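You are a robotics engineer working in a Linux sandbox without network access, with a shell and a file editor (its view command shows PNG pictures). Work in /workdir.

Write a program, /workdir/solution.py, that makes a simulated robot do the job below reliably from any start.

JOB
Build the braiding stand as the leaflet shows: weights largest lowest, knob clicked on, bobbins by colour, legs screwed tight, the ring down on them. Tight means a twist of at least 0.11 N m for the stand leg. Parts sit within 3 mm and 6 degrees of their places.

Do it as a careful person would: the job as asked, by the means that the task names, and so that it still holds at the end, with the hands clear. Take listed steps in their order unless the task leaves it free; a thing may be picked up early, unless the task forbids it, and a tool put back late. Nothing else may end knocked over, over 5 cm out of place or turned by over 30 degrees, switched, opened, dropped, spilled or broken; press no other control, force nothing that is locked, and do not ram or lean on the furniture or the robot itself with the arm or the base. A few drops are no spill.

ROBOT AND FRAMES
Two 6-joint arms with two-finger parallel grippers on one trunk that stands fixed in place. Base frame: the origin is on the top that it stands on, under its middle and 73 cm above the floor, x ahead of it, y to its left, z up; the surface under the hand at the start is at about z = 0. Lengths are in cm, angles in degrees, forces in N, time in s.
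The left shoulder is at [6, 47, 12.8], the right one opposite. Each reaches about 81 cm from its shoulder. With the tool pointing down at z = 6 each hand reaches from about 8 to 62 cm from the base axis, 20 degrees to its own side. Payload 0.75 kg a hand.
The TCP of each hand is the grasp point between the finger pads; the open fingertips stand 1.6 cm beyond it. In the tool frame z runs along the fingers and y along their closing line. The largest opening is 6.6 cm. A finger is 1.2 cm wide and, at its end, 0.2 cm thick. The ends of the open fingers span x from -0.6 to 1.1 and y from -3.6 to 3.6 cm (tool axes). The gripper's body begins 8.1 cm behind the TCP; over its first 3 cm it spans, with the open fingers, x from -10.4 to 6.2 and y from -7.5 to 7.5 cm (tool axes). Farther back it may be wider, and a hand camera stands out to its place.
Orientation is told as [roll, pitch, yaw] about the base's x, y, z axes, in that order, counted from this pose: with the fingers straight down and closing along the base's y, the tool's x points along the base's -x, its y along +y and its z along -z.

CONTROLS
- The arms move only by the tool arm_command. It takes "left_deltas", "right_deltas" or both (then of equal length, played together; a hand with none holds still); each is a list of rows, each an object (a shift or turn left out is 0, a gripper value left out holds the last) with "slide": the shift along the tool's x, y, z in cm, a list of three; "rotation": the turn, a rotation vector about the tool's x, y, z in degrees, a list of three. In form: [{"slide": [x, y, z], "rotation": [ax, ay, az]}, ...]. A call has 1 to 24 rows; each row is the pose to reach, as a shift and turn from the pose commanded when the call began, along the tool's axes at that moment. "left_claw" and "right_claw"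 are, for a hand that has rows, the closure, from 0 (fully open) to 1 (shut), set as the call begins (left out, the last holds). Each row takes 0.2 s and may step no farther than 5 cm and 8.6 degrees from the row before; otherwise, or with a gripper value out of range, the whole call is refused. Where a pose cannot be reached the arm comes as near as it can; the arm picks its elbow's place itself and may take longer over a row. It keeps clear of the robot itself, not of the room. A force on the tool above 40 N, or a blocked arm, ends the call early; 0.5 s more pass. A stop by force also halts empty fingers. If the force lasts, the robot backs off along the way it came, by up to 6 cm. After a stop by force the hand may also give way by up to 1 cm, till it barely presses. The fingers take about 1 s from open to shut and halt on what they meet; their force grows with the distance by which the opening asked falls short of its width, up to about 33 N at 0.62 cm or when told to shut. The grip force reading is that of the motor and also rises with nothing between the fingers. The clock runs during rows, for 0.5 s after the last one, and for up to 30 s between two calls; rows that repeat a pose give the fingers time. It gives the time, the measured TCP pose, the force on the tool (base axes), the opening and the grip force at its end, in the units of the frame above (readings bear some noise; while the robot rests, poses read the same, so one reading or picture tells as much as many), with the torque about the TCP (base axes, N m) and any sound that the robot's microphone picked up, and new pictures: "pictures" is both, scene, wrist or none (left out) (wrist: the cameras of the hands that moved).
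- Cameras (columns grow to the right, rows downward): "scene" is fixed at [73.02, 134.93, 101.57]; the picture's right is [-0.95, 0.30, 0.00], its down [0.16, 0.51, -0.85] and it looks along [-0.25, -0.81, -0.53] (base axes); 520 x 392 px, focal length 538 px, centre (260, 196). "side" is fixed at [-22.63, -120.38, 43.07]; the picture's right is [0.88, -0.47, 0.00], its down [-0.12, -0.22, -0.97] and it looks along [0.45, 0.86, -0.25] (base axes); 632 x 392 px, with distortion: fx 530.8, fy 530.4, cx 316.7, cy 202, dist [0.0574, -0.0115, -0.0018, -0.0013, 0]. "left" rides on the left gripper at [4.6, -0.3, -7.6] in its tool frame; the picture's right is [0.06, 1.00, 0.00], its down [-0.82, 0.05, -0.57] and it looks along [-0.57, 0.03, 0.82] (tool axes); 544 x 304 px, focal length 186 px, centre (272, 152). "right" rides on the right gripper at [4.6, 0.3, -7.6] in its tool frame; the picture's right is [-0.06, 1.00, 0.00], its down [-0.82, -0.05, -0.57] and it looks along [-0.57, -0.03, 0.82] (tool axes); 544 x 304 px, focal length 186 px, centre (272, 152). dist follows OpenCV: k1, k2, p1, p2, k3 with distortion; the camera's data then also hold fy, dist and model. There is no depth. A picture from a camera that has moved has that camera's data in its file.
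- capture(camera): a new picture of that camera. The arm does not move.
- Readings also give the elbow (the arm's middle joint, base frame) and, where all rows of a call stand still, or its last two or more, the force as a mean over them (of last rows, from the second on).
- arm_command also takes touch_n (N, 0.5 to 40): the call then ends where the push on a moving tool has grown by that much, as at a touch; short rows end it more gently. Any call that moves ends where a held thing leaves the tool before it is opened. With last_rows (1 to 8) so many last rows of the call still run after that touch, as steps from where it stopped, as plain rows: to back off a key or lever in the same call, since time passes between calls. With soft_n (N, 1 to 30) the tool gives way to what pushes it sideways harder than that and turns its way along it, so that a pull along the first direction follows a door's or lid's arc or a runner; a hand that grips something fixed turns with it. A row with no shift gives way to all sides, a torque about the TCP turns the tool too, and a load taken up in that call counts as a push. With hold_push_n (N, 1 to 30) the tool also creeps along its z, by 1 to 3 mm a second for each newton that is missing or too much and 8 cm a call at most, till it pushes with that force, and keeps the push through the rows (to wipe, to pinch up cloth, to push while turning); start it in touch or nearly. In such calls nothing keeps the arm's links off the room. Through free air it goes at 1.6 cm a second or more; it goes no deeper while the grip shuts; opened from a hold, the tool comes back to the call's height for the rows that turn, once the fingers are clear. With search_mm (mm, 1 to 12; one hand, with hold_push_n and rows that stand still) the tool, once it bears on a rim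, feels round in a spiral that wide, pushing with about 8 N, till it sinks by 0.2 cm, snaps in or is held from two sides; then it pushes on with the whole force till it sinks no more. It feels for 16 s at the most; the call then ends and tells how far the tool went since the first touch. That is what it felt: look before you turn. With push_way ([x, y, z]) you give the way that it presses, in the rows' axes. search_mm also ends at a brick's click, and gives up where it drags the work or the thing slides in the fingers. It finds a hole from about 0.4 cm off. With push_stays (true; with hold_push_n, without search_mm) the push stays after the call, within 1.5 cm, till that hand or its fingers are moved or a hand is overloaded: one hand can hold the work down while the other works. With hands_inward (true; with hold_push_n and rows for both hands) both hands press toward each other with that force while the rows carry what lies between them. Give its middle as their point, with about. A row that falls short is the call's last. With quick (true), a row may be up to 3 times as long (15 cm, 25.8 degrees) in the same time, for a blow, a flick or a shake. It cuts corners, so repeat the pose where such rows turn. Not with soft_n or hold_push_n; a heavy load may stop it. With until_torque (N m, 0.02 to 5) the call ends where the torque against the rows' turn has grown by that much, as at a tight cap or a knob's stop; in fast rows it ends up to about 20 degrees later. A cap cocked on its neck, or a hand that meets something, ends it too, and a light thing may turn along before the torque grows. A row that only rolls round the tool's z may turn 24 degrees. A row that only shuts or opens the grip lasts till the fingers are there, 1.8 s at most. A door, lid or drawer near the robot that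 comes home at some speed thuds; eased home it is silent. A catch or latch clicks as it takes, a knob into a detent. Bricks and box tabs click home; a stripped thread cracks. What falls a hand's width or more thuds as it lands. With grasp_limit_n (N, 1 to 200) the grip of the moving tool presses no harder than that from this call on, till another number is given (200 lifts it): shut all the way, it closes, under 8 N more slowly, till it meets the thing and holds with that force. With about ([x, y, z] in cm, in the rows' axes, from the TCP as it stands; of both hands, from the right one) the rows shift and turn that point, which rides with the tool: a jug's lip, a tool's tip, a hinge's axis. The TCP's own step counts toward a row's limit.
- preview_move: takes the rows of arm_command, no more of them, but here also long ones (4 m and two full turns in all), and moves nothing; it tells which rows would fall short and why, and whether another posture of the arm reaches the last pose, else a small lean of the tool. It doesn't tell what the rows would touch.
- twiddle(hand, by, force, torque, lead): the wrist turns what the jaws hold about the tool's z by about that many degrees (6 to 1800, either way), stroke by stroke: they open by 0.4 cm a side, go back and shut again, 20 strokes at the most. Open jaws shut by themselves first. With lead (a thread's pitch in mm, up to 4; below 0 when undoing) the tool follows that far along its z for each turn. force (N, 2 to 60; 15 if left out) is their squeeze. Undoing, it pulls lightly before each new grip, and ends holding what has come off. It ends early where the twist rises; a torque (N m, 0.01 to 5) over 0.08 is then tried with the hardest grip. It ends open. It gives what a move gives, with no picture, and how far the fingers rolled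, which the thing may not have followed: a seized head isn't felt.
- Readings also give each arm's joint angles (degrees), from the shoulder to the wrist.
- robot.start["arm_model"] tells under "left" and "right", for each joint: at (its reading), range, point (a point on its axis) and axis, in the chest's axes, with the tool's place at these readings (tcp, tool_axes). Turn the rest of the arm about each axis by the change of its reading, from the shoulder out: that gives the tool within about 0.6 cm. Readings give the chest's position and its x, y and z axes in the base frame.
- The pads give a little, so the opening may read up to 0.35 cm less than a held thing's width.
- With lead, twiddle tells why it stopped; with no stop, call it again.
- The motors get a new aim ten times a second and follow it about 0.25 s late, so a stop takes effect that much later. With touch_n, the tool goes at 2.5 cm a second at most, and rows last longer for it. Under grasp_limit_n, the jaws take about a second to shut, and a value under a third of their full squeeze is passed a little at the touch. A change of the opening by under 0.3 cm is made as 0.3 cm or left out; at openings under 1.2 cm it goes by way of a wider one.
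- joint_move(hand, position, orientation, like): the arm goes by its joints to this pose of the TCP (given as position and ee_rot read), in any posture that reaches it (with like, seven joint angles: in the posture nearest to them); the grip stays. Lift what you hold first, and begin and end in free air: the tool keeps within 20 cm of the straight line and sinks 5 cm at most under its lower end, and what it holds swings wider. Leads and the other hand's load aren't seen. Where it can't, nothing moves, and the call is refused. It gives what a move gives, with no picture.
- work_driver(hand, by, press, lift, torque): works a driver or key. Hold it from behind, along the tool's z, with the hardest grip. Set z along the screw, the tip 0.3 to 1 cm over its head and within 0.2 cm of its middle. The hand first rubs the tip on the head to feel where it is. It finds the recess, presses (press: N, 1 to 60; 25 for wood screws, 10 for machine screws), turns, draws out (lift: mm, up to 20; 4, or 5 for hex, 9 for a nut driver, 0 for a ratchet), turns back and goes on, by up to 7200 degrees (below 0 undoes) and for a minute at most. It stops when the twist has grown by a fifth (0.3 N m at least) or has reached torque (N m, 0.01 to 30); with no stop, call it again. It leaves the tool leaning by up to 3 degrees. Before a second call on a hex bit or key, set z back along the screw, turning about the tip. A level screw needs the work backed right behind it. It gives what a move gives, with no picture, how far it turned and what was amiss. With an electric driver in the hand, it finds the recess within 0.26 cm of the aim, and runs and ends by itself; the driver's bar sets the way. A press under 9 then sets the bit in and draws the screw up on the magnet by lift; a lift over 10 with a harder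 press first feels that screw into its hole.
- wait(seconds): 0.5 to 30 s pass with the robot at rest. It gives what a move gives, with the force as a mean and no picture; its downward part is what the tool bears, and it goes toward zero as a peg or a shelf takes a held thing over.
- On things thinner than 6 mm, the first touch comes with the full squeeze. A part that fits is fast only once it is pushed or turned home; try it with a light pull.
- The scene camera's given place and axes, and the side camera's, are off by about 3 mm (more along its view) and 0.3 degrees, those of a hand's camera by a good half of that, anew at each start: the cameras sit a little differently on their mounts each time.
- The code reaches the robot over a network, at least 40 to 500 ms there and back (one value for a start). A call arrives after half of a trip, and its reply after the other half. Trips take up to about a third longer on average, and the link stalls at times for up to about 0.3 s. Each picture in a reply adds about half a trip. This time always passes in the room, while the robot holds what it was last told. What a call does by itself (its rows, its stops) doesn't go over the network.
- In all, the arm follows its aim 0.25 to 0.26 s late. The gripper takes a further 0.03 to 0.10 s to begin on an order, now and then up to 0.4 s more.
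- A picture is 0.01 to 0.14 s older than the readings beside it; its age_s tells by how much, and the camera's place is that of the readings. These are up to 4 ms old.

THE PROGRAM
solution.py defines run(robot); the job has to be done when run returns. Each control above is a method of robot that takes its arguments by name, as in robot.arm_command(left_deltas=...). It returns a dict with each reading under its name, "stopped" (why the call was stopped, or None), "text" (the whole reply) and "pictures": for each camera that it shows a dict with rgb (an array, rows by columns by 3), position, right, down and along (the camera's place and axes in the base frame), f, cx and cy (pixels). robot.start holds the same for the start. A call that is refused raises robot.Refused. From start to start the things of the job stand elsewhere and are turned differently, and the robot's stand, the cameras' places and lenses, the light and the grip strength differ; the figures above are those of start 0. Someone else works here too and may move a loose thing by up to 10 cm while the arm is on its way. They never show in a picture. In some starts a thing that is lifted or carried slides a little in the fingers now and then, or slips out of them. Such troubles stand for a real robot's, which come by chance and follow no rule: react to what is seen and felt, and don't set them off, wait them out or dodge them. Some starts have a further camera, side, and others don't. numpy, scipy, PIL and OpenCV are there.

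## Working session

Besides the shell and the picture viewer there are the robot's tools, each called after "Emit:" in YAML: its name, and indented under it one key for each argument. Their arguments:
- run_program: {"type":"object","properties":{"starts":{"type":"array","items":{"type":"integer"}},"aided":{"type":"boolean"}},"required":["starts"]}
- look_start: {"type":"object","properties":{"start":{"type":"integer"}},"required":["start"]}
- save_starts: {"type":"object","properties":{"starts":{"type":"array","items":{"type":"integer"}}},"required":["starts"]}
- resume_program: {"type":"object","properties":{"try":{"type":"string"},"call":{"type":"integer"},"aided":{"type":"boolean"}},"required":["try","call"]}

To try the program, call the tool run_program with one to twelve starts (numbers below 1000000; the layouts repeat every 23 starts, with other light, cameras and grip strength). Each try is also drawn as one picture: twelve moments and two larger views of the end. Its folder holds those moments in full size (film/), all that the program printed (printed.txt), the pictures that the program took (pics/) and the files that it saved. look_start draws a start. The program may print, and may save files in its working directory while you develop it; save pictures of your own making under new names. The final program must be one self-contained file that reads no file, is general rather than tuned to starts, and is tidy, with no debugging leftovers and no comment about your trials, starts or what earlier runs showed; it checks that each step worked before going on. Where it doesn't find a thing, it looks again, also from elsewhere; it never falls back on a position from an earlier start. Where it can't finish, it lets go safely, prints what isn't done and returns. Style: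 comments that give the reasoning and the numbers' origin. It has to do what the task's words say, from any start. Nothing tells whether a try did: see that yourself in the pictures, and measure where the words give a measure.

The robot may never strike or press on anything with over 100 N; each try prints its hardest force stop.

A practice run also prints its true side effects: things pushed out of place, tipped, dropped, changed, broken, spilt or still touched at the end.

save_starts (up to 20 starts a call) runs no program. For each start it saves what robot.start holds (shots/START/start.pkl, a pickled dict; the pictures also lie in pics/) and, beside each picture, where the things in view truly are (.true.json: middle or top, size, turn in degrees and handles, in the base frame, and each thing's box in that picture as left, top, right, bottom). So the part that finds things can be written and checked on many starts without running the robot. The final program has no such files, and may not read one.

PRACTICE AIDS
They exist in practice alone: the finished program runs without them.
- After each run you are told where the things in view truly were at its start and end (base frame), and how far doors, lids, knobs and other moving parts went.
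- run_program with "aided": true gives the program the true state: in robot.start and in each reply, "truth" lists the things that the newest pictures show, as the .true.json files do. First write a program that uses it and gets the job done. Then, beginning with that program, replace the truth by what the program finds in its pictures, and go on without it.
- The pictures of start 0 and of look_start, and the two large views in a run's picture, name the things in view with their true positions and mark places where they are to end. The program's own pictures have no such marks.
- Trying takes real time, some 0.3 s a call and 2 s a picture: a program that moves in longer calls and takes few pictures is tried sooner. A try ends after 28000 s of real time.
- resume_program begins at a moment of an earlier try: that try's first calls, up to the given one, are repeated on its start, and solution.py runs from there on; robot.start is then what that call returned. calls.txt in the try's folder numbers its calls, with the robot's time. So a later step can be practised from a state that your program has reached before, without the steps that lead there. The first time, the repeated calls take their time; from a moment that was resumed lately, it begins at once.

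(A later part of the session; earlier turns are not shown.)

```bash
cd /workdir && ls -la src tools exp && wc -l src/*.py && cat src/a_*.py src/b_*.py
```

```text
exp:
total 388
drwxr-xr-x  2 agent agent   4096 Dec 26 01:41 .
drwxr-xr-x 11 agent agent   4096 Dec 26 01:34 ..
-rw-r--r--  1 agent agent   1173 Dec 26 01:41 body.py
-rw-r--r--  1 agent agent 297765 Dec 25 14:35 cal.pkl
-rw-r--r--  1 agent agent   3193 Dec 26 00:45 dev.py
-rw-r--r--  1 agent agent   3908 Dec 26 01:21 drops.py
-rw-r--r--  1 agent agent    694 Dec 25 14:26 e1.py
-rw-r--r--  1 agent agent    914 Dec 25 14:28 e2.py
-rw-r--r--  1 agent agent   1143 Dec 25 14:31 e3.py
-rw-r--r--  1 agent agent   1335 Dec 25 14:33 e4.py
-rw-r--r--  1 agent agent   1256 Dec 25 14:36 e5.py
-rw-r--r--  1 agent agent    664 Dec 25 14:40 e6.py
-rw-r--r--  1 agent agent   1180 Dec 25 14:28 kin.py
-rw-r--r--  1 agent agent   2539 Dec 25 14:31 lib0.py
-rw-r--r--  1 agent agent   4928 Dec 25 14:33 vis0.py
-rw-r--r--  1 agent agent   5825 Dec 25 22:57 x0.py
-rw-r--r--  1 agent agent   1151 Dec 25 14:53 x1.py
-rw-r--r--  1 agent agent   1650 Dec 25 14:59 x2.py
-rw-r--r--  1 agent agent   1391 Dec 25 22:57 x3.py
-rw-r--r--  1 agent agent   1095 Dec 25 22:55 x4.py
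-rw-r--r--  1 agent agent   2037 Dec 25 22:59 x5.py
-rw-r--r--  1 agent agent   1162 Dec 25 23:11 x6.py
-rw-r--r--  1 agent agent   1216 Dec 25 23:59 y1.py

src:
total 120
drwxr-xr-x  2 agent agent  4096 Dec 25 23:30 .
drwxr-xr-x 11 agent agent  4096 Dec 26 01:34 ..
-rw-r--r--  1 agent agent  3138 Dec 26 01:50 a_head.py
-rw-r--r--  1 agent agent 15323 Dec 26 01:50 b_arm.py
-rw-r--r--  1 agent agent 14841 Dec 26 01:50 c_vision.py
-rw-r--r--  1 agent agent  5329 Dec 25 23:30 d_base.py
-rw-r--r--  1 agent agent  6013 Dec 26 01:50 e_parts.py
-rw-r--r--  1 agent agent 13388 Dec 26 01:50 f_find.py
-rw-r--r--  1 agent agent  7470 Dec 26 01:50 g_plan.py
-rw-r--r--  1 agent agent 10661 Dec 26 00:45 h_bench.py
-rw-r--r--  1 agent agent 20855 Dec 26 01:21 i_build.py

tools:
total 192
drwxr-xr-x  2 agent agent 4096 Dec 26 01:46 .
drwxr-xr-x 11 agent agent 4096 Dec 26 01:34 ..
-rw-r--r--  1 agent agent 1100 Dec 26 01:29 drops.py
-rw-r--r--  1 agent agent  379 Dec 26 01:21 ed.py
-rw-r--r--  1 agent agent 2497 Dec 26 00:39 env.py
-rw-r--r--  1 agent agent    0 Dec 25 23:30 env_head.txt
-rw-r--r--  1 agent agent 1079 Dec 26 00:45 lint.py
-rwxr-xr-x  1 agent agent  230 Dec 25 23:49 mk.sh
-rw-r--r--  1 agent agent  906 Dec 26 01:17 pk.py
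-rw-r--r--  1 agent agent 2162 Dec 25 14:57 sheet.py
-rw-r--r--  1 agent agent 1077 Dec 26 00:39 st.py
-rw-r--r--  1 agent agent  486 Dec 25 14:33 t1.py
-rw-r--r--  1 agent agent 1818 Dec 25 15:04 t10.py
-rw-r--r--  1 agent agent 1968 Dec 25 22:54 t11.py
-rw-r--r--  1 agent agent  979 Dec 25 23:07 t12.py
-rw-r--r--  1 agent agent 1276 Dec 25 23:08 t13.py
-rw-r--r--  1 agent agent  145 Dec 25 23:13 t14.py
-rw-r--r--  1 agent agent  633 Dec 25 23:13 t15.py
-rw-r--r--  1 agent agent 1104 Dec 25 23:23 t16.py
-rw-r--r--  1 agent agent 1333 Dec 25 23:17 t17.py
-rw-r--r--  1 agent agent 1527 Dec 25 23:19 t18.py
-rw-r--r--  1 agent agent  728 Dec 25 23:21 t19.py
-rw-r--r--  1 agent agent 2257 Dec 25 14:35 t2.py
-rw-r--r--  1 agent agent 1438 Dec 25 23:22 t20.py
-rw-r--r--  1 agent agent  594 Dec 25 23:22 t21.py
-rw-r--r--  1 agent agent  539 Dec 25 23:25 t22.py
-rw-r--r--  1 agent agent 1799 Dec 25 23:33 t23.py
-rw-r--r--  1 agent agent  893 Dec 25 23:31 t24.py
-rw-r--r--  1 agent agent 1223 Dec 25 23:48 t25.py
-rw-r--r--  1 agent agent  634 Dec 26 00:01 t26.py
-rw-r--r--  1 agent agent 2422 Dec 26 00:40 t27.py
-rw-r--r--  1 agent agent  985 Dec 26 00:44 t28.py
-rw-r--r--  1 agent agent 1030 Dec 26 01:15 t29.py
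-rw-r--r--  1 agent agent  587 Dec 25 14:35 t3.py
-rw-r--r--  1 agent agent 1222 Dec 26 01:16 t30.py
-rw-r--r--  1 agent agent 1640 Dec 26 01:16 t31.py
-rw-r--r--  1 agent agent  789 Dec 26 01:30 t32.py
-rw-r--r--  1 agent agent 1612 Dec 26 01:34 t33.py
-rw-r--r--  1 agent agent 1484 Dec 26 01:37 t34.py
-rw-r--r--  1 agent agent 1371 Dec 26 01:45 t35.py
-rw-r--r--  1 agent agent  892 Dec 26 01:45 t36.py
-rw-r--r--  1 agent agent  998 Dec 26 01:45 t37.py
-rw-r--r--  1 agent agent  946 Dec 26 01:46 t38.py
-rw-r--r--  1 agent agent 1469 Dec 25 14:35 t4.py
-rw-r--r--  1 agent agent 1553 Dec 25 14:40 t5.py
-rw-r--r--  1 agent agent  646 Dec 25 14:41 t6.py
-rw-r--r--  1 agent agent  656 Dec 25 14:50 t7.py
-rw-r--r--  1 agent agent  972 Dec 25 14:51 t8.py
-rw-r--r--  1 agent agent  592 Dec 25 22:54 t9.py
  110 src/a_head.py
  282 src/b_arm.py
  280 src/c_vision.py
  104 src/d_base.py
  115 src/e_parts.py
  272 src/f_find.py
  153 src/g_plan.py
  209 src/h_bench.py
  407 src/i_build.py
 1932 total
"""Builds the braiding stand with two soft, friction-bound arms.

Lengths are in cm and angles in degrees. A "pose" is a 4 x 4 matrix.
"""
from contextlib import suppress
from functools import cached_property
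from itertools import product

import cv2
import numpy as np
from scipy.spatial.distance import cdist
from scipy.spatial.transform import Rotation

# ---------------------------------------------------------------- geometry

UP = np.array([0., 0., 1.])
TOOL_DOWN = np.diag([-1., 1., -1.])     # the tool's axes at roll = pitch = yaw = 0
norm = np.linalg.norm


def turn(vector):
    """Rotation matrix of a rotation vector."""
    return cv2.Rodrigues(np.radians(np.asarray(vector, float)))[0]


def turn_of(matrix):
    """Rotation vector of a rotation matrix."""
    return Rotation.from_matrix(matrix).as_rotvec(degrees=True)


def rot_y(angle):
    c, s = np.cos(np.radians(angle)), np.sin(np.radians(angle))
    return np.array([[c, 0, s], [0, 1, 0], [-s, 0, c]])


def rot_z(angle):
    c, s = np.cos(np.radians(angle)), np.sin(np.radians(angle))
    return np.array([[c, -s, 0], [s, c, 0], [0, 0, 1]])


def pose(place=(0, 0, 0), axes=np.eye(3)):
    result = np.eye(4)
    result[:3, :3], result[:3, 3] = axes, place
    return result


def inverse(frame):
    return pose(-frame[:3, :3].T @ frame[:3, 3], frame[:3, :3].T)


def carry(frame, points):
    """Points given in a frame, expressed in that frame's parent."""
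    return np.asarray(points, float) @ frame[:3, :3].T + frame[:3, 3]


def displaced(frame, change):
    """The frame shifted by change[:3] and turned about its own origin by change[3:]."""
    return pose(frame[:3, 3] + change[:3], turn(change[3:]) @ frame[:3, :3])


def difference(frame, reference):
    """The change that `displaced` needs to get from reference to frame."""
    return np.r_[frame[:3, 3] - reference[:3, 3], turn_of(frame[:3, :3] @ reference[:3, :3].T)]


def raised(frame, height):
    return pose(frame[:3, 3] + height * UP, frame[:3, :3])


def tool_axes(yaw, lean=0.):
    """Fingers down, closing line level, the tips leaning toward `yaw` by `lean`."""
    return rot_z(yaw) @ rot_y(-lean) @ TOOL_DOWN


def bearing(vector):
    return np.degrees(np.arctan2(vector[1], vector[0]))


def tilt_of(frame):
    """The angle between a frame's z axis and the upright."""
    return np.degrees(np.arccos(np.clip(frame[2, 2], -1, 1)))


def heading(angle):
    return rot_z(angle)[:, 0]


def wrap(angle, period=360.):
    return (angle + period / 2) % period - period / 2


def lathe(profile, at=(0, 0, 0), sides=40):
    """Corners of an upright solid of revolution with the given (radius, height) profile."""
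    angles = np.arange(sides) * 2 * np.pi / sides
    return np.vstack([np.c_[r * np.cos(angles), r * np.sin(angles), np.full(sides, z)]
                      for r, z in profile]) + at


def box(xs, ys, zs):
    return np.array([[x, y, z] for x in xs for y in ys for z in zs], float)


class Failure(Exception):
    """A step did not work, and may be tried again; the message says which."""


class GivenUp(Exception):
    """A step did not work in all its tries."""


# ---------------------------------------------------------------- the arm

class Arm:
    """Kinematics and friction-aware motion of one arm.

    Joint vectors are (waist, shoulder, elbow, forearm roll, wrist pitch, tool roll) as the motors
    read them. The hand truly lies elsewhere; `errors` holds what Calibration has learnt of that.
    """

    LOW = np.array([-170, -100, 19, -100, 12, -168])    # inside the joint ranges, and clear of the
    HIGH = np.array([170, 67, 165, 100, 122, 168])      # stretched elbow and the straight wrist
    # Half the band in which an aim can move without its joint following, from slow ramps.
    FRICTION = np.array([.14, .75, .42, .17, .28, .08])

    def __init__(self, robot, side):
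        self.robot, self.side = robot, side
        self.mirror = np.array([1, 1, 1, 1, 1, 1] if side == 'right' else [-1, 1, 1, -1, 1, -1])
        model = robot.start['arm_model'][side]
        points = np.array(model['point'])
        self.shoulder = points[1] + robot.start['chest position']
        upper = points[3] - points[1]
        self.upper = norm(upper)
        self.forearm = norm(points[5] - points[3])
        self.hand = norm(model['tcp'] - points[5])
        # The elbow is offset, so the upper arm leans by this much at a shoulder reading of zero.
        outward = heading(model['at'][0] * self.mirror[0])
        self.crook = np.degrees(np.arctan2(upper @ outward, upper[2])) - model['at'][1]
        self.errors = np.zeros(15)
        self.heard = ''
        self.read(robot.start)
        self.mount = inverse(self.read_pose) @ camera_pose(robot.start['pictures'][side])
        self.aim = self.q.copy()
        self.aim_known = True
        self.middle = np.zeros(6)           # of each joint's friction band, as aim minus reading
        self.middle_doubt = np.full(6, .3)  # its variance
        self.load = self.held = None        # the kind of part in the fingers, and its pose in the tool

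    def chain(self, q):
        """The tool's pose for these joint angles, and its derivative by them."""
        waist = rot_z(q[0])
        forearm = waist @ rot_y(q[1] + q[2])
        rolled = forearm @ rot_z(q[3])
        axes = rolled @ rot_y(q[4]) @ rot_z(q[5])
        elbow = self.shoulder + self.upper * (waist @ rot_y(q[1] + self.crook))[:, 2]
        wrist = elbow + self.forearm * forearm[:, 2]
        tcp = wrist + self.hand * axes[:, 2]
        spin = np.array([UP, waist[:, 1], waist[:, 1], forearm[:, 2], rolled[:, 1], axes[:, 2]])
        lever = tcp - np.array([self.shoulder, self.shoulder, elbow, wrist, wrist, wrist])
        return pose(tcp, axes), np.vstack([np.radians(np.cross(spin, lever)).T, spin.T])

    def angles(self, tool):
        """Elbow-up joint angles for a pose; beyond reach, those of the stretched arm."""
        span = tool[:3, 3] - self.hand * tool[:3, 2] - self.shoulder
        a, b = self.upper, self.forearm
        bend = np.arccos(np.clip((span @ span - a * a - b * b) / (2 * a * b), -1, 1))
        lean = (np.arctan2(norm(span[:2]), span[2])
                - np.arctan2(b * np.sin(bend), a + b * np.cos(bend)))
        q = [bearing(span), np.degrees(lean) - self.crook, np.degrees(bend) + self.crook]
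        rest = (rot_z(q[0]) @ rot_y(q[1] + q[2])).T @ tool[:3, :3]
        return np.array(q + [bearing(rest[:, 2]), np.degrees(np.arccos(np.clip(rest[2, 2], -1, 1))),
                             bearing([-rest[2, 0], rest[2, 1]])])

    def joint_errors(self, q, errors):
        """True minus read joint angles: an offset each, and sag that grows with the lever."""
        lever = -self.chain(q)[1][2]
        return errors[:6] + lever * np.array([0, errors[6], errors[7], 0, errors[8], 0])

    def tool(self, q=None, errors=None):
        """Where the tool truly is at these readings."""
        q = self.q if q is None else q
        errors = self.errors if errors is None else errors
        return self.chain(q + self.joint_errors(q, errors))[0]

    def lens(self, errors=None):
        """The camera's true pose in the tool's frame."""
        return displaced(self.mount, (self.errors if errors is None else errors)[9:])

    def readings_for(self, tool):
        """The readings at which the tool truly has this pose."""
        q = self.angles(tool)
        return q - self.joint_errors(q, self.errors)

    def margin(self, tool):
        """Degrees left to the nearest joint limit at this pose; below zero it is out of reach."""
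        q = self.readings_for(tool)
        return min((q - self.LOW).min(), (self.HIGH - q).min())

    def refined(self, q, read_pose):
        """Joint readings (rounded to 0.1 degree) sharpened by a finer reading of the pose."""
        at, jacobian = self.chain(q)
        weight = 1 / np.array([.012, .012, .012, .04, .04, .04])
        rows = np.vstack([jacobian * weight[:, None], np.eye(6) / .04])
        wanted = np.r_[difference(read_pose, at) * weight, np.zeros(6)]
        return q + np.linalg.lstsq(rows, wanted, rcond=None)[0]

    def read(self, reply):
        side = self.side
        axes = Rotation.from_euler('xyz', reply[side + '_ee_rot'], degrees=True).as_matrix()
        self.read_pose = pose(reply[side + '_position'], axes @ TOOL_DOWN)
        joints = np.delete(reply[side + '_joint angles'], 2) * self.mirror
        self.q = self.refined(joints, self.read_pose)
        self.width = reply[side + '_grip_width']
        self.force = np.array(reply[side + '_contact_force'])
        self.heard += str(reply.get('heard') or '')
        self.reply = reply

    def rows_between(self, before, aim):
        """A row may step 5 cm and 8.6 degrees, or 24 degrees if it only rolls."""
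        step, joints = difference(self.chain(aim)[0], self.chain(before)[0]), abs(aim - before)
        if norm(step[:3]) < 4.8 and joints.max() < 23 and (norm(step[3:]) < 8.3 or not joints[:5].any()):
            return [aim]
        half = (before + aim) / 2
        return self.rows_between(before, half) + self.rows_between(half, aim)

    def send(self, aims, **options):
        """Plays a list of joint aims in as many rows and calls as that takes."""
        rows = [row for before, aim in zip([self.aim] + aims, aims) for row in self.rows_between(before, aim)]
        while rows:
            # Rotation vectors are ambiguous at half a turn, so a call stays under that.
            count = max(1, sum(abs(row[5] - self.aim[5]) < 170 for row in rows[:24]))
            batch, rows = rows[:count], rows[count:]
            back = inverse(self.chain(self.aim)[0])
            steps = [back @ self.chain(q)[0] for q in batch]
            deltas = [{'slide': s[:3, 3].round(4).tolist(), 'rotation': turn_of(s[:3, :3]).round(4).tolist()}
                      for s in steps]
            self.read(self.robot.arm_command(**{self.side + '_deltas': deltas}, **options))
            self.aim = batch[-1].copy()
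            if 'out of reach' in self.reply['text']:
                self.aim, self.aim_known = self.q + self.middle, False
                raise Failure(f'the {self.side} arm fell short of a pose')
            if self.reply['stopped']:       # the robot then takes the measured pose as its aim
                self.aim, self.aim_known = self.q.copy(), False
                if 'until_torque' in options:
                    return
                raise Failure(f"the {self.side} arm was stopped: {self.reply['stopped']}")

    def follow(self, path, free=True):
        """Moves through a list of joint readings; `free` says that nothing is in touch.

        Each aim leads its reading by the friction in the direction of travel, so all joints set
        off together and the tool keeps to the path. Joints that stay rest mid-band.
        """
        start, aims = self.q.copy(), []
        way = np.zeros(6)
        for before, q in zip([start] + path[:-1], path):
            way = np.where(abs(q - before) > .02, np.sign(q - before), way)
            aims.append(q + self.middle + way * self.FRICTION)
        self.send(aims)
        # The arm's weight shifts the bands as it moves, by about a degree in 50 cm.
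        self.middle_doubt += (.02 * norm(self.chain(self.q)[0][:3, 3] - self.chain(start)[0][:3, 3])) ** 2
        if free:
            self.learn_bands(way, abs(self.q - start) > .2)

    def learn_bands(self, way, moved):
        """Where a joint came to rest in free air tells where its friction band now lies."""
        self.middle_doubt += .07 ** 2
        # The motors' aim scatters by about 0.07 cm at the tool, which is much for a stretched elbow.
        scatter = .07 * norm(np.linalg.pinv(self.chain(self.q)[1])[:, :3], axis=1)
        gain = moved * self.middle_doubt / (self.middle_doubt + .12 ** 2 + scatter ** 2)
        self.middle += gain * (self.aim - self.q - way * self.FRICTION - self.middle)
        self.middle_doubt *= 1 - gain

    def relax(self):
        """Takes the push off whatever the tool touches."""
        self.send([self.q + self.middle] * 2)

    def renew_aim(self):
        """After a stop the robot's aim is known only roughly; joint_move gives it an exact one."""
        if not self.aim_known:
            self.aim = self.q + self.middle
            at = self.chain(self.aim)[0]
            angles = Rotation.from_matrix(at[:3, :3] @ TOOL_DOWN).as_euler('xyz', degrees=True)
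            with suppress(self.robot.Refused):
                self.read(self.robot.joint_move(hand=self.side, position=at[:3, 3].tolist(),
                                                orientation=angles.tolist(),
                                                like=self.reply[self.side + '_joint angles']))
                self.aim_known = True

    def tour(self, stops, pace=3.5, free=True):
        """Moves through joint readings at up to `pace` cm a row, easing in and out."""
        fine = np.vstack([np.linspace(a, b, 6, endpoint=False) for a, b in zip([self.q] + stops, stops)]
                         + stops[-1:])
        poses = [self.chain(q)[0] for q in fine]
        steps = np.array([difference(b, a) for a, b in zip(poses, poses[1:])])
        rows = np.maximum(norm(steps[:, :3], axis=1) / pace, norm(steps[:, 3:], axis=1) / 7.5)
        rows = np.r_[0, np.cumsum(rows + 1e-6)]
        count = int(rows[-1] * np.pi / 2) + 1       # the easing's peak speed is pi / 2 of its mean
        times = rows[-1] * (1 - np.cos(np.pi * np.arange(1, count + 1) / count)) / 2
        self.follow(list(np.array([np.interp(times, rows, joint) for joint in fine.T]).T), free)

    def straight(self, goal, pace=2., free=True):
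        start = self.tool()
        change = difference(goal, start)
        self.tour([self.readings_for(displaced(start, change * t)) for t in (.25, .5, .75, 1)], pace, free)

    def slopes_at(self, point):
        """Where a point of the tool is, and how it and the tool's yaw change with each joint."""
        tool, jacobian = self.tool(), self.chain(self.q + self.joint_errors(self.q, self.errors))[1]
        swing = np.radians(np.cross(jacobian[3:].T, tool[:3, :3] @ point)).T
        return carry(tool, point), np.vstack([jacobian[:3] + swing, jacobian[5]])

    def nudge(self, rise, free=False):
        """Raises or lowers the tool by the shoulder alone: the other joints stick, so it cannot stray."""
        change = rise / self.chain(self.q)[1][2, 1]
        way, start, aim = np.sign(change), self.q[1], self.aim.copy()
        edge = self.q[1] + self.middle[1] + way * self.FRICTION[1]
        aim[1] = way * max(way * edge, way * aim[1]) + change
        self.send(list(np.linspace(self.aim, aim, 3 + int(abs(aim[1] - self.aim[1]) / .4))[1:]))
        if free and abs(self.q[1] - start) > .2:
            self.learn_bands(way, np.eye(6)[1])

    def dither(self, change):
        """Shakes the wrist's three joints to rest at changed readings.

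        From rest these joints stick and then jump by half a degree. A dying shake lands within
        0.15 degrees instead, and mid-band, where they stay put while the shoulder moves.
        """
        wrist = np.array([0, 0, 0, 1, 1, .5])
        waist, middle = self.q[0], self.q + np.r_[0, 0, 0, change] + self.middle
        self.send([middle + wrist * swing for swing in (1.2, 1.2, -.9, -.9, .6, .6, -.35, -.35, 0)])
        # The waist should have stayed; if it crept along, its aim lay beyond its band.
        crept = np.sign(self.q[0] - waist) * (abs(self.q[0] - waist) > .08)
        self.middle_doubt[0] += (self.q[0] - waist) ** 2
        self.learn_bands(crept * np.eye(6)[0], np.array([abs(crept), 0, 1, 1, 1, 1]))

    def poise(self, goal, point, gap, slack):
        """Hovers `gap` over a goal, so that a nudge down lands a point of the tool within `slack`."""
        target, shaken, coarse = carry(goal, point), False, 0
        for round_ in range(14):
            here, slopes = self.slopes_at(point)
            over = here[2] - target[2]
            miss = (target - here + slopes[:3, 1] / slopes[2, 1] * over)[:2]
            log('   poise %.2f %.2f' % (norm(miss), over))  #D
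            if max(norm(miss), norm(difference(goal, self.tool())[3:5]) / 8) > .4 + .1 * coarse:
                self.follow([self.readings_for(goal) + np.eye(6)[1] * gap / slopes[2, 1]])
                shaken, coarse = False, coarse + 1
            elif not -.3 < over - gap < .4:
                self.nudge(gap - over, free=True)
            elif norm(miss) > slack + .012 * round_ or not shaken:
                yaw = difference(goal, self.tool())[5]
                self.dither(np.linalg.solve(slopes[[0, 1, 3], 3:], [*miss, yaw]).clip(-4, 4))
                shaken = True
            else:
                return

    def sink(self, point, height):
        """Nudges down till a point of the tool is under a height or bears on something.

        Two nudges without headway press with about 10 N; a part slides in the fingers at 20 N.
        """
        level, stalls = self.slopes_at(point)[0][2], 0
        while level > height and stalls < 2:
            self.nudge(-.3)
            before, level = level, self.slopes_at(point)[0][2]
            stalls = stalls + 1 if before - level < .07 else 0
            log('   sink %.2f F %.0f' % (level, self.force[2]))  #D
        return level <= height

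    def press(self, force):
        """Presses harder, some 4 N a nudge, till a catch snaps or the force is reached."""
        with suppress(Failure):     # the robot's own stop at 40 N may end it too
            for _ in range(8):
                if 'snap' not in self.heard and self.force[2] < force:
                    self.nudge(-.3)
                    log('   press', self.tool()[2, 3], self.force, self.heard)  #D

    def grip(self, width):
        """Opens or shuts to a width; zero squeezes with the full force."""
        width = min(width, OPEN)
        if abs(self.width - width) > .15 or width == 0:
            rows = 3 + int(abs(self.width - width) * .8)
            self.send([self.aim] * rows, **{self.side + '_claw': 1 - width / OPEN})

    def has_lost_load(self):
        return self.width < self.load.width - .9 or 'left the tool' in str(self.reply['stopped'])

    def look(self):
        picture = self.robot.capture(camera=self.side)['pictures'][self.side]
        self.q = self.refined(self.q, camera_pose(picture) @ inverse(self.mount))
        return View(picture, self)
```

```bash
cd /workdir && cat src/c_*.py src/d_*.py
```

```text
# ---------------------------------------------------------------- seeing

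OPEN = 6.6      # the fingers' largest opening
TIP = 1.6       # the fingertips beyond the TCP
GAMMA = 2.2     # of the pictures' encoding

# Directions in log colour. Ratios of channels hardly change with shade or exposure.
BRIGHT = np.ones(3) / 3
REDDER = np.array([1., -1., 0.])    # legs and red marks against wood
WARMER = np.array([1., 0., -1.])    # brass against wood, wood against steel
WOODEN = (REDDER + WARMER) / 2      # wood against the green table, also where the sun bleaches it
GREYER = np.array([.5, -1., .5])    # paper and dark plastic against the green table
ANY = np.zeros(3)                   # any change, where the background is not known


def camera_pose(picture):
    axes = np.c_[picture['right'], picture['down'], picture['along']]
    return pose(picture['position'], Rotation.from_matrix(axes).as_matrix())


def grid(height, xs=(-4, 74), ys=(-70, 56), step=.5):
    """A level grid of places; by default all of the table that the arms can reach."""
    x, y = np.meshgrid(np.arange(*xs, step), np.arange(*ys, step), indexing='ij')
    return np.dstack([x, y, np.full(x.shape, height)])


def finger_solids(width):
    """Blade and knuckle of both fingers in the tool's frame, traced in the hand's own pictures."""
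    blade = np.vstack([box((-.65, .65), (0, .25), (TIP + .1,)), box((-1.75, 1.75), (2.3,), (-3.5,)),
                       box((-2.2, 2.8), (.25,), (-5,)), box((-2,), (.3, 2.6), (-7,))])
    knuckle = box((1, 2.9), (.25, 2.7), (-5.05, -7))
    return [(solid + [0, width / 2, 0]) * [1, sign, 1] for solid in (blade, knuckle) for sign in (-1, 1)]


def in_front(frame, corners):
    """The corners of what is left of a convex solid when it is cut off 1.5 cm before the camera."""
    depth = carry(frame, corners)[:, 2] - 1.5
    front = depth > 0
    share = (depth[front, None] / (depth[front, None] - depth[~front]))[..., None]
    cuts = corners[front, None] + share * (corners[~front] - corners[front, None])
    return np.vstack([corners[front], cuts.reshape(-1, 3)])


class Piece:
    """A convex solid, or a flat mark on one, whose outline a picture should show.

    `colour` is the direction in log colour that is higher inside than outside, by `least` or more;
    without it the piece only hides others. `trust` weighs its edge points.
    """

    def __init__(self, corners, colour=None, least=.08, trust=1., layer=0, fine=False, facing=0):
        self.corners, self.colour, self.least, self.trust = corners, colour, least, trust
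        self.layer = layer      # -1: lies under all else, 0: ordered by distance, 1: a mark on top
        self.fine = fine        # too close to another edge to be told from it at a distance
        self.facing = facing    # a mark shows only from above (1) or from below (-1)
        self.middle = corners.mean(0)


class View:
    """A hand camera's picture, with the arm's readings at that moment."""

    def __init__(self, picture, arm):
        self.arm, self.q, self.width = arm, arm.q.copy(), arm.width
        self.rgb, self.focal = picture['rgb'], picture['f']
        self.centre = np.array([picture['cx'], picture['cy']]) - .5
        self.log = np.log(self.rgb.astype(np.float32) + 10)     # the offset tames noise in the dark
        self.hidden = np.zeros(self.rgb.shape[:2], np.uint8)
        for solid in finger_solids(arm.width):
            self.paint(self.hidden, carry(inverse(arm.lens()), solid), 4)
        self.fingers = self.hidden.copy()
        if arm.load:
            self.hide(arm.load, arm.tool() @ arm.held, 7)

    @property
    def camera(self):
        return self.arm.tool(self.q) @ self.arm.lens()

    def pixels(self, points):
        """Pixel places of points in the camera's frame."""
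        return points[..., :2] / np.maximum(points[..., 2:], .3) * self.focal + self.centre

    def span(self, length, place):
        """A length at a place in the room, in pixels; at least 2."""
        return max(2, length * self.focal / norm(place - self.camera[:3, 3]))

    def has_in_sight(self, place, radius):
        """Whether a level circle lies in the picture, clear of the fingers and near enough to be told."""
        return self.colours(lathe([(radius, 0)], place, 8)[None])[1].all() and norm(self.camera[:3, 3] - place) < 45

    def paint(self, mask, corners, margin):
        """Marks a convex solid, given in the camera's frame, in a mask."""
        corners = in_front(np.eye(4), corners)
        if len(corners) > 2:
            hull = cv2.convexHull(self.pixels(corners).clip(-5e3, 5e3).round().astype(np.int32))
            cv2.fillConvexPoly(mask, hull, 1)
            cv2.polylines(mask, [hull], True, 1, 2 * margin)

    def shows(self, pixels, hidden=None):
        """Which of these pixels lie in the picture and clear of the fingers."""
        hidden = self.hidden if hidden is None else hidden
        at = pixels.round().astype(int)
        inside = ((at > 1) & (at < np.array(hidden.shape[::-1]) - 2)).all(-1)
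        inside[inside] = hidden[at[inside][:, 1], at[inside][:, 0]] == 0
        return inside

    def sample(self, pixels):
        """Log colours at a two-dimensional array of pixel places."""
        return cv2.remap(self.log, pixels.astype(np.float32), None, cv2.INTER_LINEAR,
                         borderMode=cv2.BORDER_REPLICATE)

    def colours(self, points):
        """Log colours at a two-dimensional array of places in the room, and which are in sight."""
        seen = carry(inverse(self.camera), points)
        pixels = self.pixels(seen).clip(-9, 9999)
        return self.sample(pixels), self.shows(pixels) & (seen[..., 2] > .5)

    @cached_property
    def table(self):
        """The table's log colour: that of the greener half of the ground in sight."""
        ground, seen = self.colours(grid(0, (5, 55), (-55, 45), 1.))
        ground = ground[seen] if seen.any() else np.zeros((1, 3))
        return np.median(ground[ground @ REDDER <= np.median(ground @ REDDER)], axis=0)

    def tints(self, points):
        """Like `colours`, but counted from the table's colour."""
        colours, seen = self.colours(points)
        return colours - self.table, seen

    @cached_property
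    def bare(self):
        """A mask of the pixels that show bare table."""
        tints = cv2.GaussianBlur(self.log, (0, 0), 1) - self.table
        return (tints @ GREYER < .06) & (abs(tints @ WARMER) < .13)

    def outline(self, frame, corners, gap):
        """Points `gap` pixels apart on a convex solid's outline, and the outward normals there."""
        corners = in_front(frame, corners)
        seen = carry(frame, corners)
        if len(corners) < 3:
            return np.zeros((0, 3)), np.zeros((0, 2))
        pixels = self.pixels(seen)
        a = cv2.convexHull(pixels.astype(np.float32), returnPoints=False)[:, 0]
        b = np.roll(a, -1)
        sides = pixels[b] - pixels[a]
        lengths = norm(sides, axis=1) + 1e-9
        ends = np.r_[0, np.cumsum(lengths)]
        along = np.arange(gap / 2, ends[-1], gap)
        k = np.searchsorted(ends, along) - 1
        t = (along - ends[k]) / lengths[k]
        t = t * seen[a[k], 2] / (t * seen[a[k], 2] + (1 - t) * seen[b[k], 2])   # undo perspective
        points = corners[a[k]] + (corners[b[k]] - corners[a[k]]) * t[:, None]
        return points, np.c_[sides[k, 1], -sides[k, 0]] / lengths[k, None]

    def edges(self, pixels, normals, colours, reach):
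        """Offset along each normal of the best colour step within reach, and that step's size."""
        offsets = np.arange(-reach - 3, reach + 3.01, .5)
        line = pixels[:, None] + normals[:, None] * offsets[None, :, None]
        aside = .8 * np.c_[-normals[:, 1], normals[:, 0]][:, None]
        # A lens blurs light, not its logarithm: only in linear light does an edge stay in its place.
        light = np.exp(GAMMA * (self.sample(line + aside) + self.sample(line - aside)) / 2)
        profile = light / light.mean(1, keepdims=True) / GAMMA
        taps = np.arange(-6, 7) * .5
        kernel = -taps * np.exp(-(taps / .9) ** 2 / 2)
        step = cv2.filter2D(profile, -1, kernel[None] / kernel[kernel > 0].sum())[:, 5:-5]
        step = np.where(colours.any(1)[:, None], (step * colours[:, None]).sum(2), norm(step, axis=2))
        offsets = offsets[6:-6]
        left, mid, right = step[:, :-2], step[:, 1:-1], step[:, 2:]
        score = np.where((mid > left) & (mid >= right), mid * np.exp(-.7 * (offsets / reach) ** 2), 0)
        best = np.arange(len(pixels)), score.argmax(1)
        a, b, c = left[best], mid[best], right[best]
        peak = offsets[best[1]] + (.25 * (a - c) / np.minimum(a - 2 * b + c, -1e-6)).clip(-.5, .5)
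        return peak, np.where(score[best] > 0, b, 0)

    def visible(self, frame, pieces, hidden):
        """The pieces' outline points that are in sight, their normals, and the piece of each."""
        hidden, found = hidden.copy(), []
        for k in sorted(range(len(pieces)), key=lambda k: (-pieces[k].layer, norm(carry(frame, pieces[k].middle)))):
            piece, ray = pieces[k], carry(frame, pieces[k].middle)
            turned_away = piece.facing and piece.facing * frame[:3, 2] @ ray > -.25 * norm(ray)
            if piece.colour is not None and not turned_away:
                points, normals = self.outline(frame, piece.corners, 2.)
                keep = self.shows(self.pixels(carry(frame, points)), hidden)
                found.append((points[keep], normals[keep], np.full(keep.sum(), k)))
            if piece.layer == 0:
                self.paint(hidden, carry(frame, piece.corners), 2)
        return (np.concatenate(column) for column in zip(*found))

    @cached_property
    def creases(self):
        """For each of eight directions, from 0 to 1, how plainly an edge crosses it at each pixel."""
        right, down = (cv2.Sobel(self.log, -1, *order) / 8 for order in ((1, 0), (0, 1)))
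        slopes = np.array([norm(right * x + down * y, axis=2) for x, y, _ in map(heading, np.arange(8) * 22.5)])
        return ramp(slopes - np.roll(slopes, 4, axis=0), 0, .15) * (self.hidden == 0)

    def sweep(self, frame, pieces, reach):
        """Slides a model from a frame in the room across the picture by up to `reach` cm.

        Gives the best score, and the frame that has it.
        """
        frame = inverse(self.camera) @ frame
        points, normals, _ = self.visible(frame, pieces, self.hidden)
        scale = self.focal / max(frame[2, 3], 5)
        steps = np.arange(-int(reach * scale), reach * scale, dtype=int)
        shifts = np.stack(np.meshgrid(steps, steps), -1).reshape(-1, 1, 2)
        at = (self.pixels(carry(frame, points)).round().astype(int) + shifts).clip(0, np.array(self.hidden.shape[::-1]) - 1)
        ways = np.round(bearing(normals.T) / 22.5).astype(int) % 8
        scores = (self.creases[ways, at[..., 1], at[..., 0]] - .3).sum(1)
        return scores.max(), self.camera @ pose((*shifts[scores.argmax(), 0] / scale, 0)) @ frame

    def match(self, frame, pieces, reach, hidden):
        """Pairs the pieces' visible outline points with edges of the picture."""
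        points, normals, which = self.visible(frame, pieces, hidden)
        pixels = self.pixels(carry(frame, points))
        if not len(points):
            return points, normals, pixels, which, np.zeros(0)
        colours = np.array([np.zeros(3) if p.colour is None else p.colour for p in pieces])
        offsets, steps = self.edges(pixels, normals, colours[which], reach)
        trust = np.array([p.trust for p in pieces])[which]
        trust[steps < np.array([p.least for p in pieces])[which]] = 0
        return points, normals, pixels + normals * offsets[:, None], which, trust

    def fit(self, pieces, guess, spread, reaches, hidden=None, start=None):
        """Moves a model, from a guess in the camera's frame, till its outlines lie on edges.

        `spread` is the guess's covariance; `reaches` are the search distances in pixels, round by
        round. Neighbouring edge points share their errors, so each counts as good to only 0.8 px.
        """
        hidden = self.hidden if hidden is None else hidden
        prior, frame = np.linalg.inv(spread), guess if start is None else start
        for reach in reaches:
            points, normals, targets, which, trust = self.match(frame, pieces, reach, hidden)
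            scale = max(.8, reach * .3)
            for _ in range(3):
                seen = carry(frame, points)
                miss = ((targets - self.pixels(seen)) * normals).sum(1)
                depth = seen[:, 2:]
                slope = self.focal / depth * np.c_[normals, -(normals * seen[:, :2]).sum(1) / depth[:, 0]]
                rows = np.c_[slope, np.radians(np.cross(seen - frame[:3, 3], slope))]
                weight = trust / (1 + (miss / scale) ** 2) ** 2 / scale ** 2
                information = rows.T @ (rows * weight[:, None]) + prior
                pull = rows.T @ (miss * weight) - prior @ difference(frame, guess)
                frame = displaced(frame, np.linalg.solve(information, pull))
        return Fit(frame, np.linalg.inv(information), which, (trust > 0) & (abs(miss) < 1.2))

    def fit_placed(self, pieces, guess, spread, reaches, aside=(0, 0, 0)):
        """Like `fit`, but all in the room's frame; the search starts `aside` of the guess."""
        camera = self.camera
        back, axes = inverse(camera), np.kron(np.eye(2), camera[:3, :3])
        fit = self.fit(pieces, back @ guess, axes.T @ spread @ axes, reaches, start=back @ pose(aside) @ guess)
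        return Fit(camera @ fit.frame, axes @ fit.spread @ axes.T, fit.which, fit.good)

    def hide(self, kind, frame, margin):
        """Leaves a part's pixels out of all later fits."""
        self.paint(self.hidden, carry(inverse(self.camera) @ frame, kind.points), margin)


class Fit:
    """A model's pose, that pose's covariance, and how well the picture bears it out."""

    def __init__(self, frame, spread, which, good):
        self.frame, self.spread, self.which, self.good = frame, spread, which, good
        self.count = int(good.sum())

    def share(self, pieces=None):
        """The part of the (chosen) pieces' visible outline that lies on an edge."""
        good = self.good if pieces is None else self.good[np.isin(self.which, pieces)]
        return good.sum() / (len(good) + 4)

    def merit(self):
        """Ranks unlike models: a plain one that fits a part of a thing explains fewer of its edges."""
        return self.count * self.share() ** 2


def spread_of(shift, tilt, axes=np.eye(3)):
    """Covariance of a pose whose errors along and about the given axes have these sizes."""
    root = np.zeros((6, 6))
    root[:3, :3], root[3:, 3:] = axes * shift, axes * tilt
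    return root @ root.T


# ---------------------------------------------------------------- the base as a calibration target

# Sizes of the kit, measured in the hand cameras' pictures. The base's frame has its origin on the
# table under the rod, and the red triangle on its -y side.
BOARD, BOARD_TOP = 11.5, 2.2
ROD_TOP, PIN_TOP, STUD_TOP = 8.2, 4.4, 3.6
STUDS = np.array([[4, -4], [4, 4], [-4, 4], [-4, -4]], float)
PINS = np.array([rot_z(90 * k)[:2, :2] @ at for k in range(4) for at in ([3.1, -9.21], [9.21, -3.1])])
PIN_COLOURS = ['yellow', 'blue', 'green', 'red'] * 2    # the leaflet, anticlockwise from the triangle


def peg(radius, top, at, bottom=BOARD_TOP):
    return lathe([(radius, bottom), (radius, top - .1), (radius - .1, top)], (*at, 0), 16)


def base_pieces(seated=()):
    """The base's outlines; the parts that are seated on it, as (kind, place), hide some of them."""
    def covered(at):
        return max([place[2] + kind.height for kind, place in seated
                    if norm(place[:2] - at) < 1 and kind is not RING], default=BOARD_TOP)

    board = np.vstack([box((-r, r), (-r, r), zs)
                       for r, zs in ((BOARD - .2, (0, BOARD_TOP)), (BOARD, (.2, BOARD_TOP - .2)))])
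    pegs = ([(.39, ROD_TOP, (0, 0), -.5 * WARMER - .6 * BRIGHT)]
            + [(.25, PIN_TOP, at, .6 * WARMER - .5 * BRIGHT) for at in PINS]
            + [(.37, STUD_TOP, at, -WARMER) for at in STUDS])
    return ([Piece(board, WOODEN, .06, trust=.5, layer=-1)]
            + [Piece(lathe([(kind.radius + .1, 0), (kind.radius + .1, kind.height)], place))
               for kind, place in seated]
            + [Piece(peg(radius, top, at, covered(at)), colour)
               for radius, top, at, colour in pegs if covered(at) < top - .5])


class Calibration:
    """A Kalman filter for both arms' reading errors and the base's place, fed by views of the base.

    The state holds the 15 errors of each arm (6 joint offsets, 3 sags, 6 for the camera's mount),
    then x, y and yaw of the base.
    """

    ARM_DOUBT = np.r_[[2.5] * 6, [.7] * 3, [.2] * 3, [.2] * 3]      # as the robot's data sheet has it
    ARM_DRIFT = np.r_[[.01] * 6, np.zeros(9)]
    VIEW_NOISE = np.diag(np.r_[[.03] * 3, [.08] * 3] ** 2)          # what the error model leaves over

    def __init__(self, arms):
        self.slots = {arm: slice(15 * k, 15 * k + 15) for k, arm in enumerate(arms)}
        self.state = np.zeros(33)
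        self.spread = np.diag(np.r_[self.ARM_DOUBT, self.ARM_DOUBT, 1, 1, 1] ** 2)
        for arm, slot in self.slots.items():
            arm.errors = self.state[slot]       # a view into the state, so the arms stay up to date

    @property
    def base(self):
        return self.base_pose(self.state)

    @staticmethod
    def base_pose(state):
        return pose((state[30], state[31], 0), rot_z(state[32]))

    def set_base(self, place, doubt):
        """Starts afresh from a rough (x, y, yaw) that is good to about `doubt` cm."""
        self.state[30:] = place
        self.spread[30:], self.spread[:, 30:] = 0, 0
        self.spread[30:, 30:] = np.diag([doubt, doubt, 3 * doubt]) ** 2

    def loosen(self, doubt):
        """The base stands loose: a touch may have shifted it by about this much."""
        self.spread[30:, 30:] += np.diag([doubt, doubt, 4 * doubt]) ** 2

    def seen_from(self, view, state):
        errors = state[self.slots[view.arm]]
        return inverse(view.arm.tool(view.q, errors) @ view.arm.lens(errors)) @ self.base_pose(state)

    def slopes(self, function):
        """A pose that depends on the state, and its derivative by the state."""
        now = function(self.state)
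        return now, np.array([difference(function(self.state + step), now) / .01
                              for step in .01 * np.eye(33)]).T

    def observe(self, view, pieces, hidden=None, start=None):
        """Fits the base in a view and learns from it; returns None if the picture does not agree."""
        guess, slopes = self.slopes(lambda state: self.seen_from(view, state))
        expected = slopes @ self.spread @ slopes.T + self.VIEW_NOISE
        # Search as far as the base's corners can be off. Thin pegs only help once the board is near.
        doubt = np.sqrt(np.trace(expected[:3, :3])) + .2 * np.sqrt(np.trace(expected[3:, 3:]))
        reach = 2 * doubt * view.focal / norm(guess[:3, 3])
        rough = [r for r in (20, 14, 10) if r < 1.5 * reach]
        if rough:
            board = pieces[:1] + [piece for piece in pieces if piece.colour is None]
            start = view.fit(board, guess, expected, rough, hidden, start).frame
        fit = view.fit(pieces, guess, expected, (6, 4, 3, 2, 2), hidden, start)
        log('  base %.2f %d' % (fit.share(), fit.count), difference(fit.frame, guess))  #D
        if fit.count < 60 or fit.share() < .55:
            return None
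        gain = self.spread @ slopes.T @ np.linalg.inv(expected)
        change = gain @ difference(fit.frame, guess)
        self.state += change
        self.spread += gain @ (fit.spread - expected) @ gain.T
        # Linearising over a large correction is off by some 5 % of it; that much is left open.
        drift = np.r_[self.ARM_DRIFT, self.ARM_DRIFT, .005, .005, .01]
        self.spread = (self.spread + self.spread.T) / 2 + np.diag((.05 * change) ** 2 + drift ** 2)
        return fit
```

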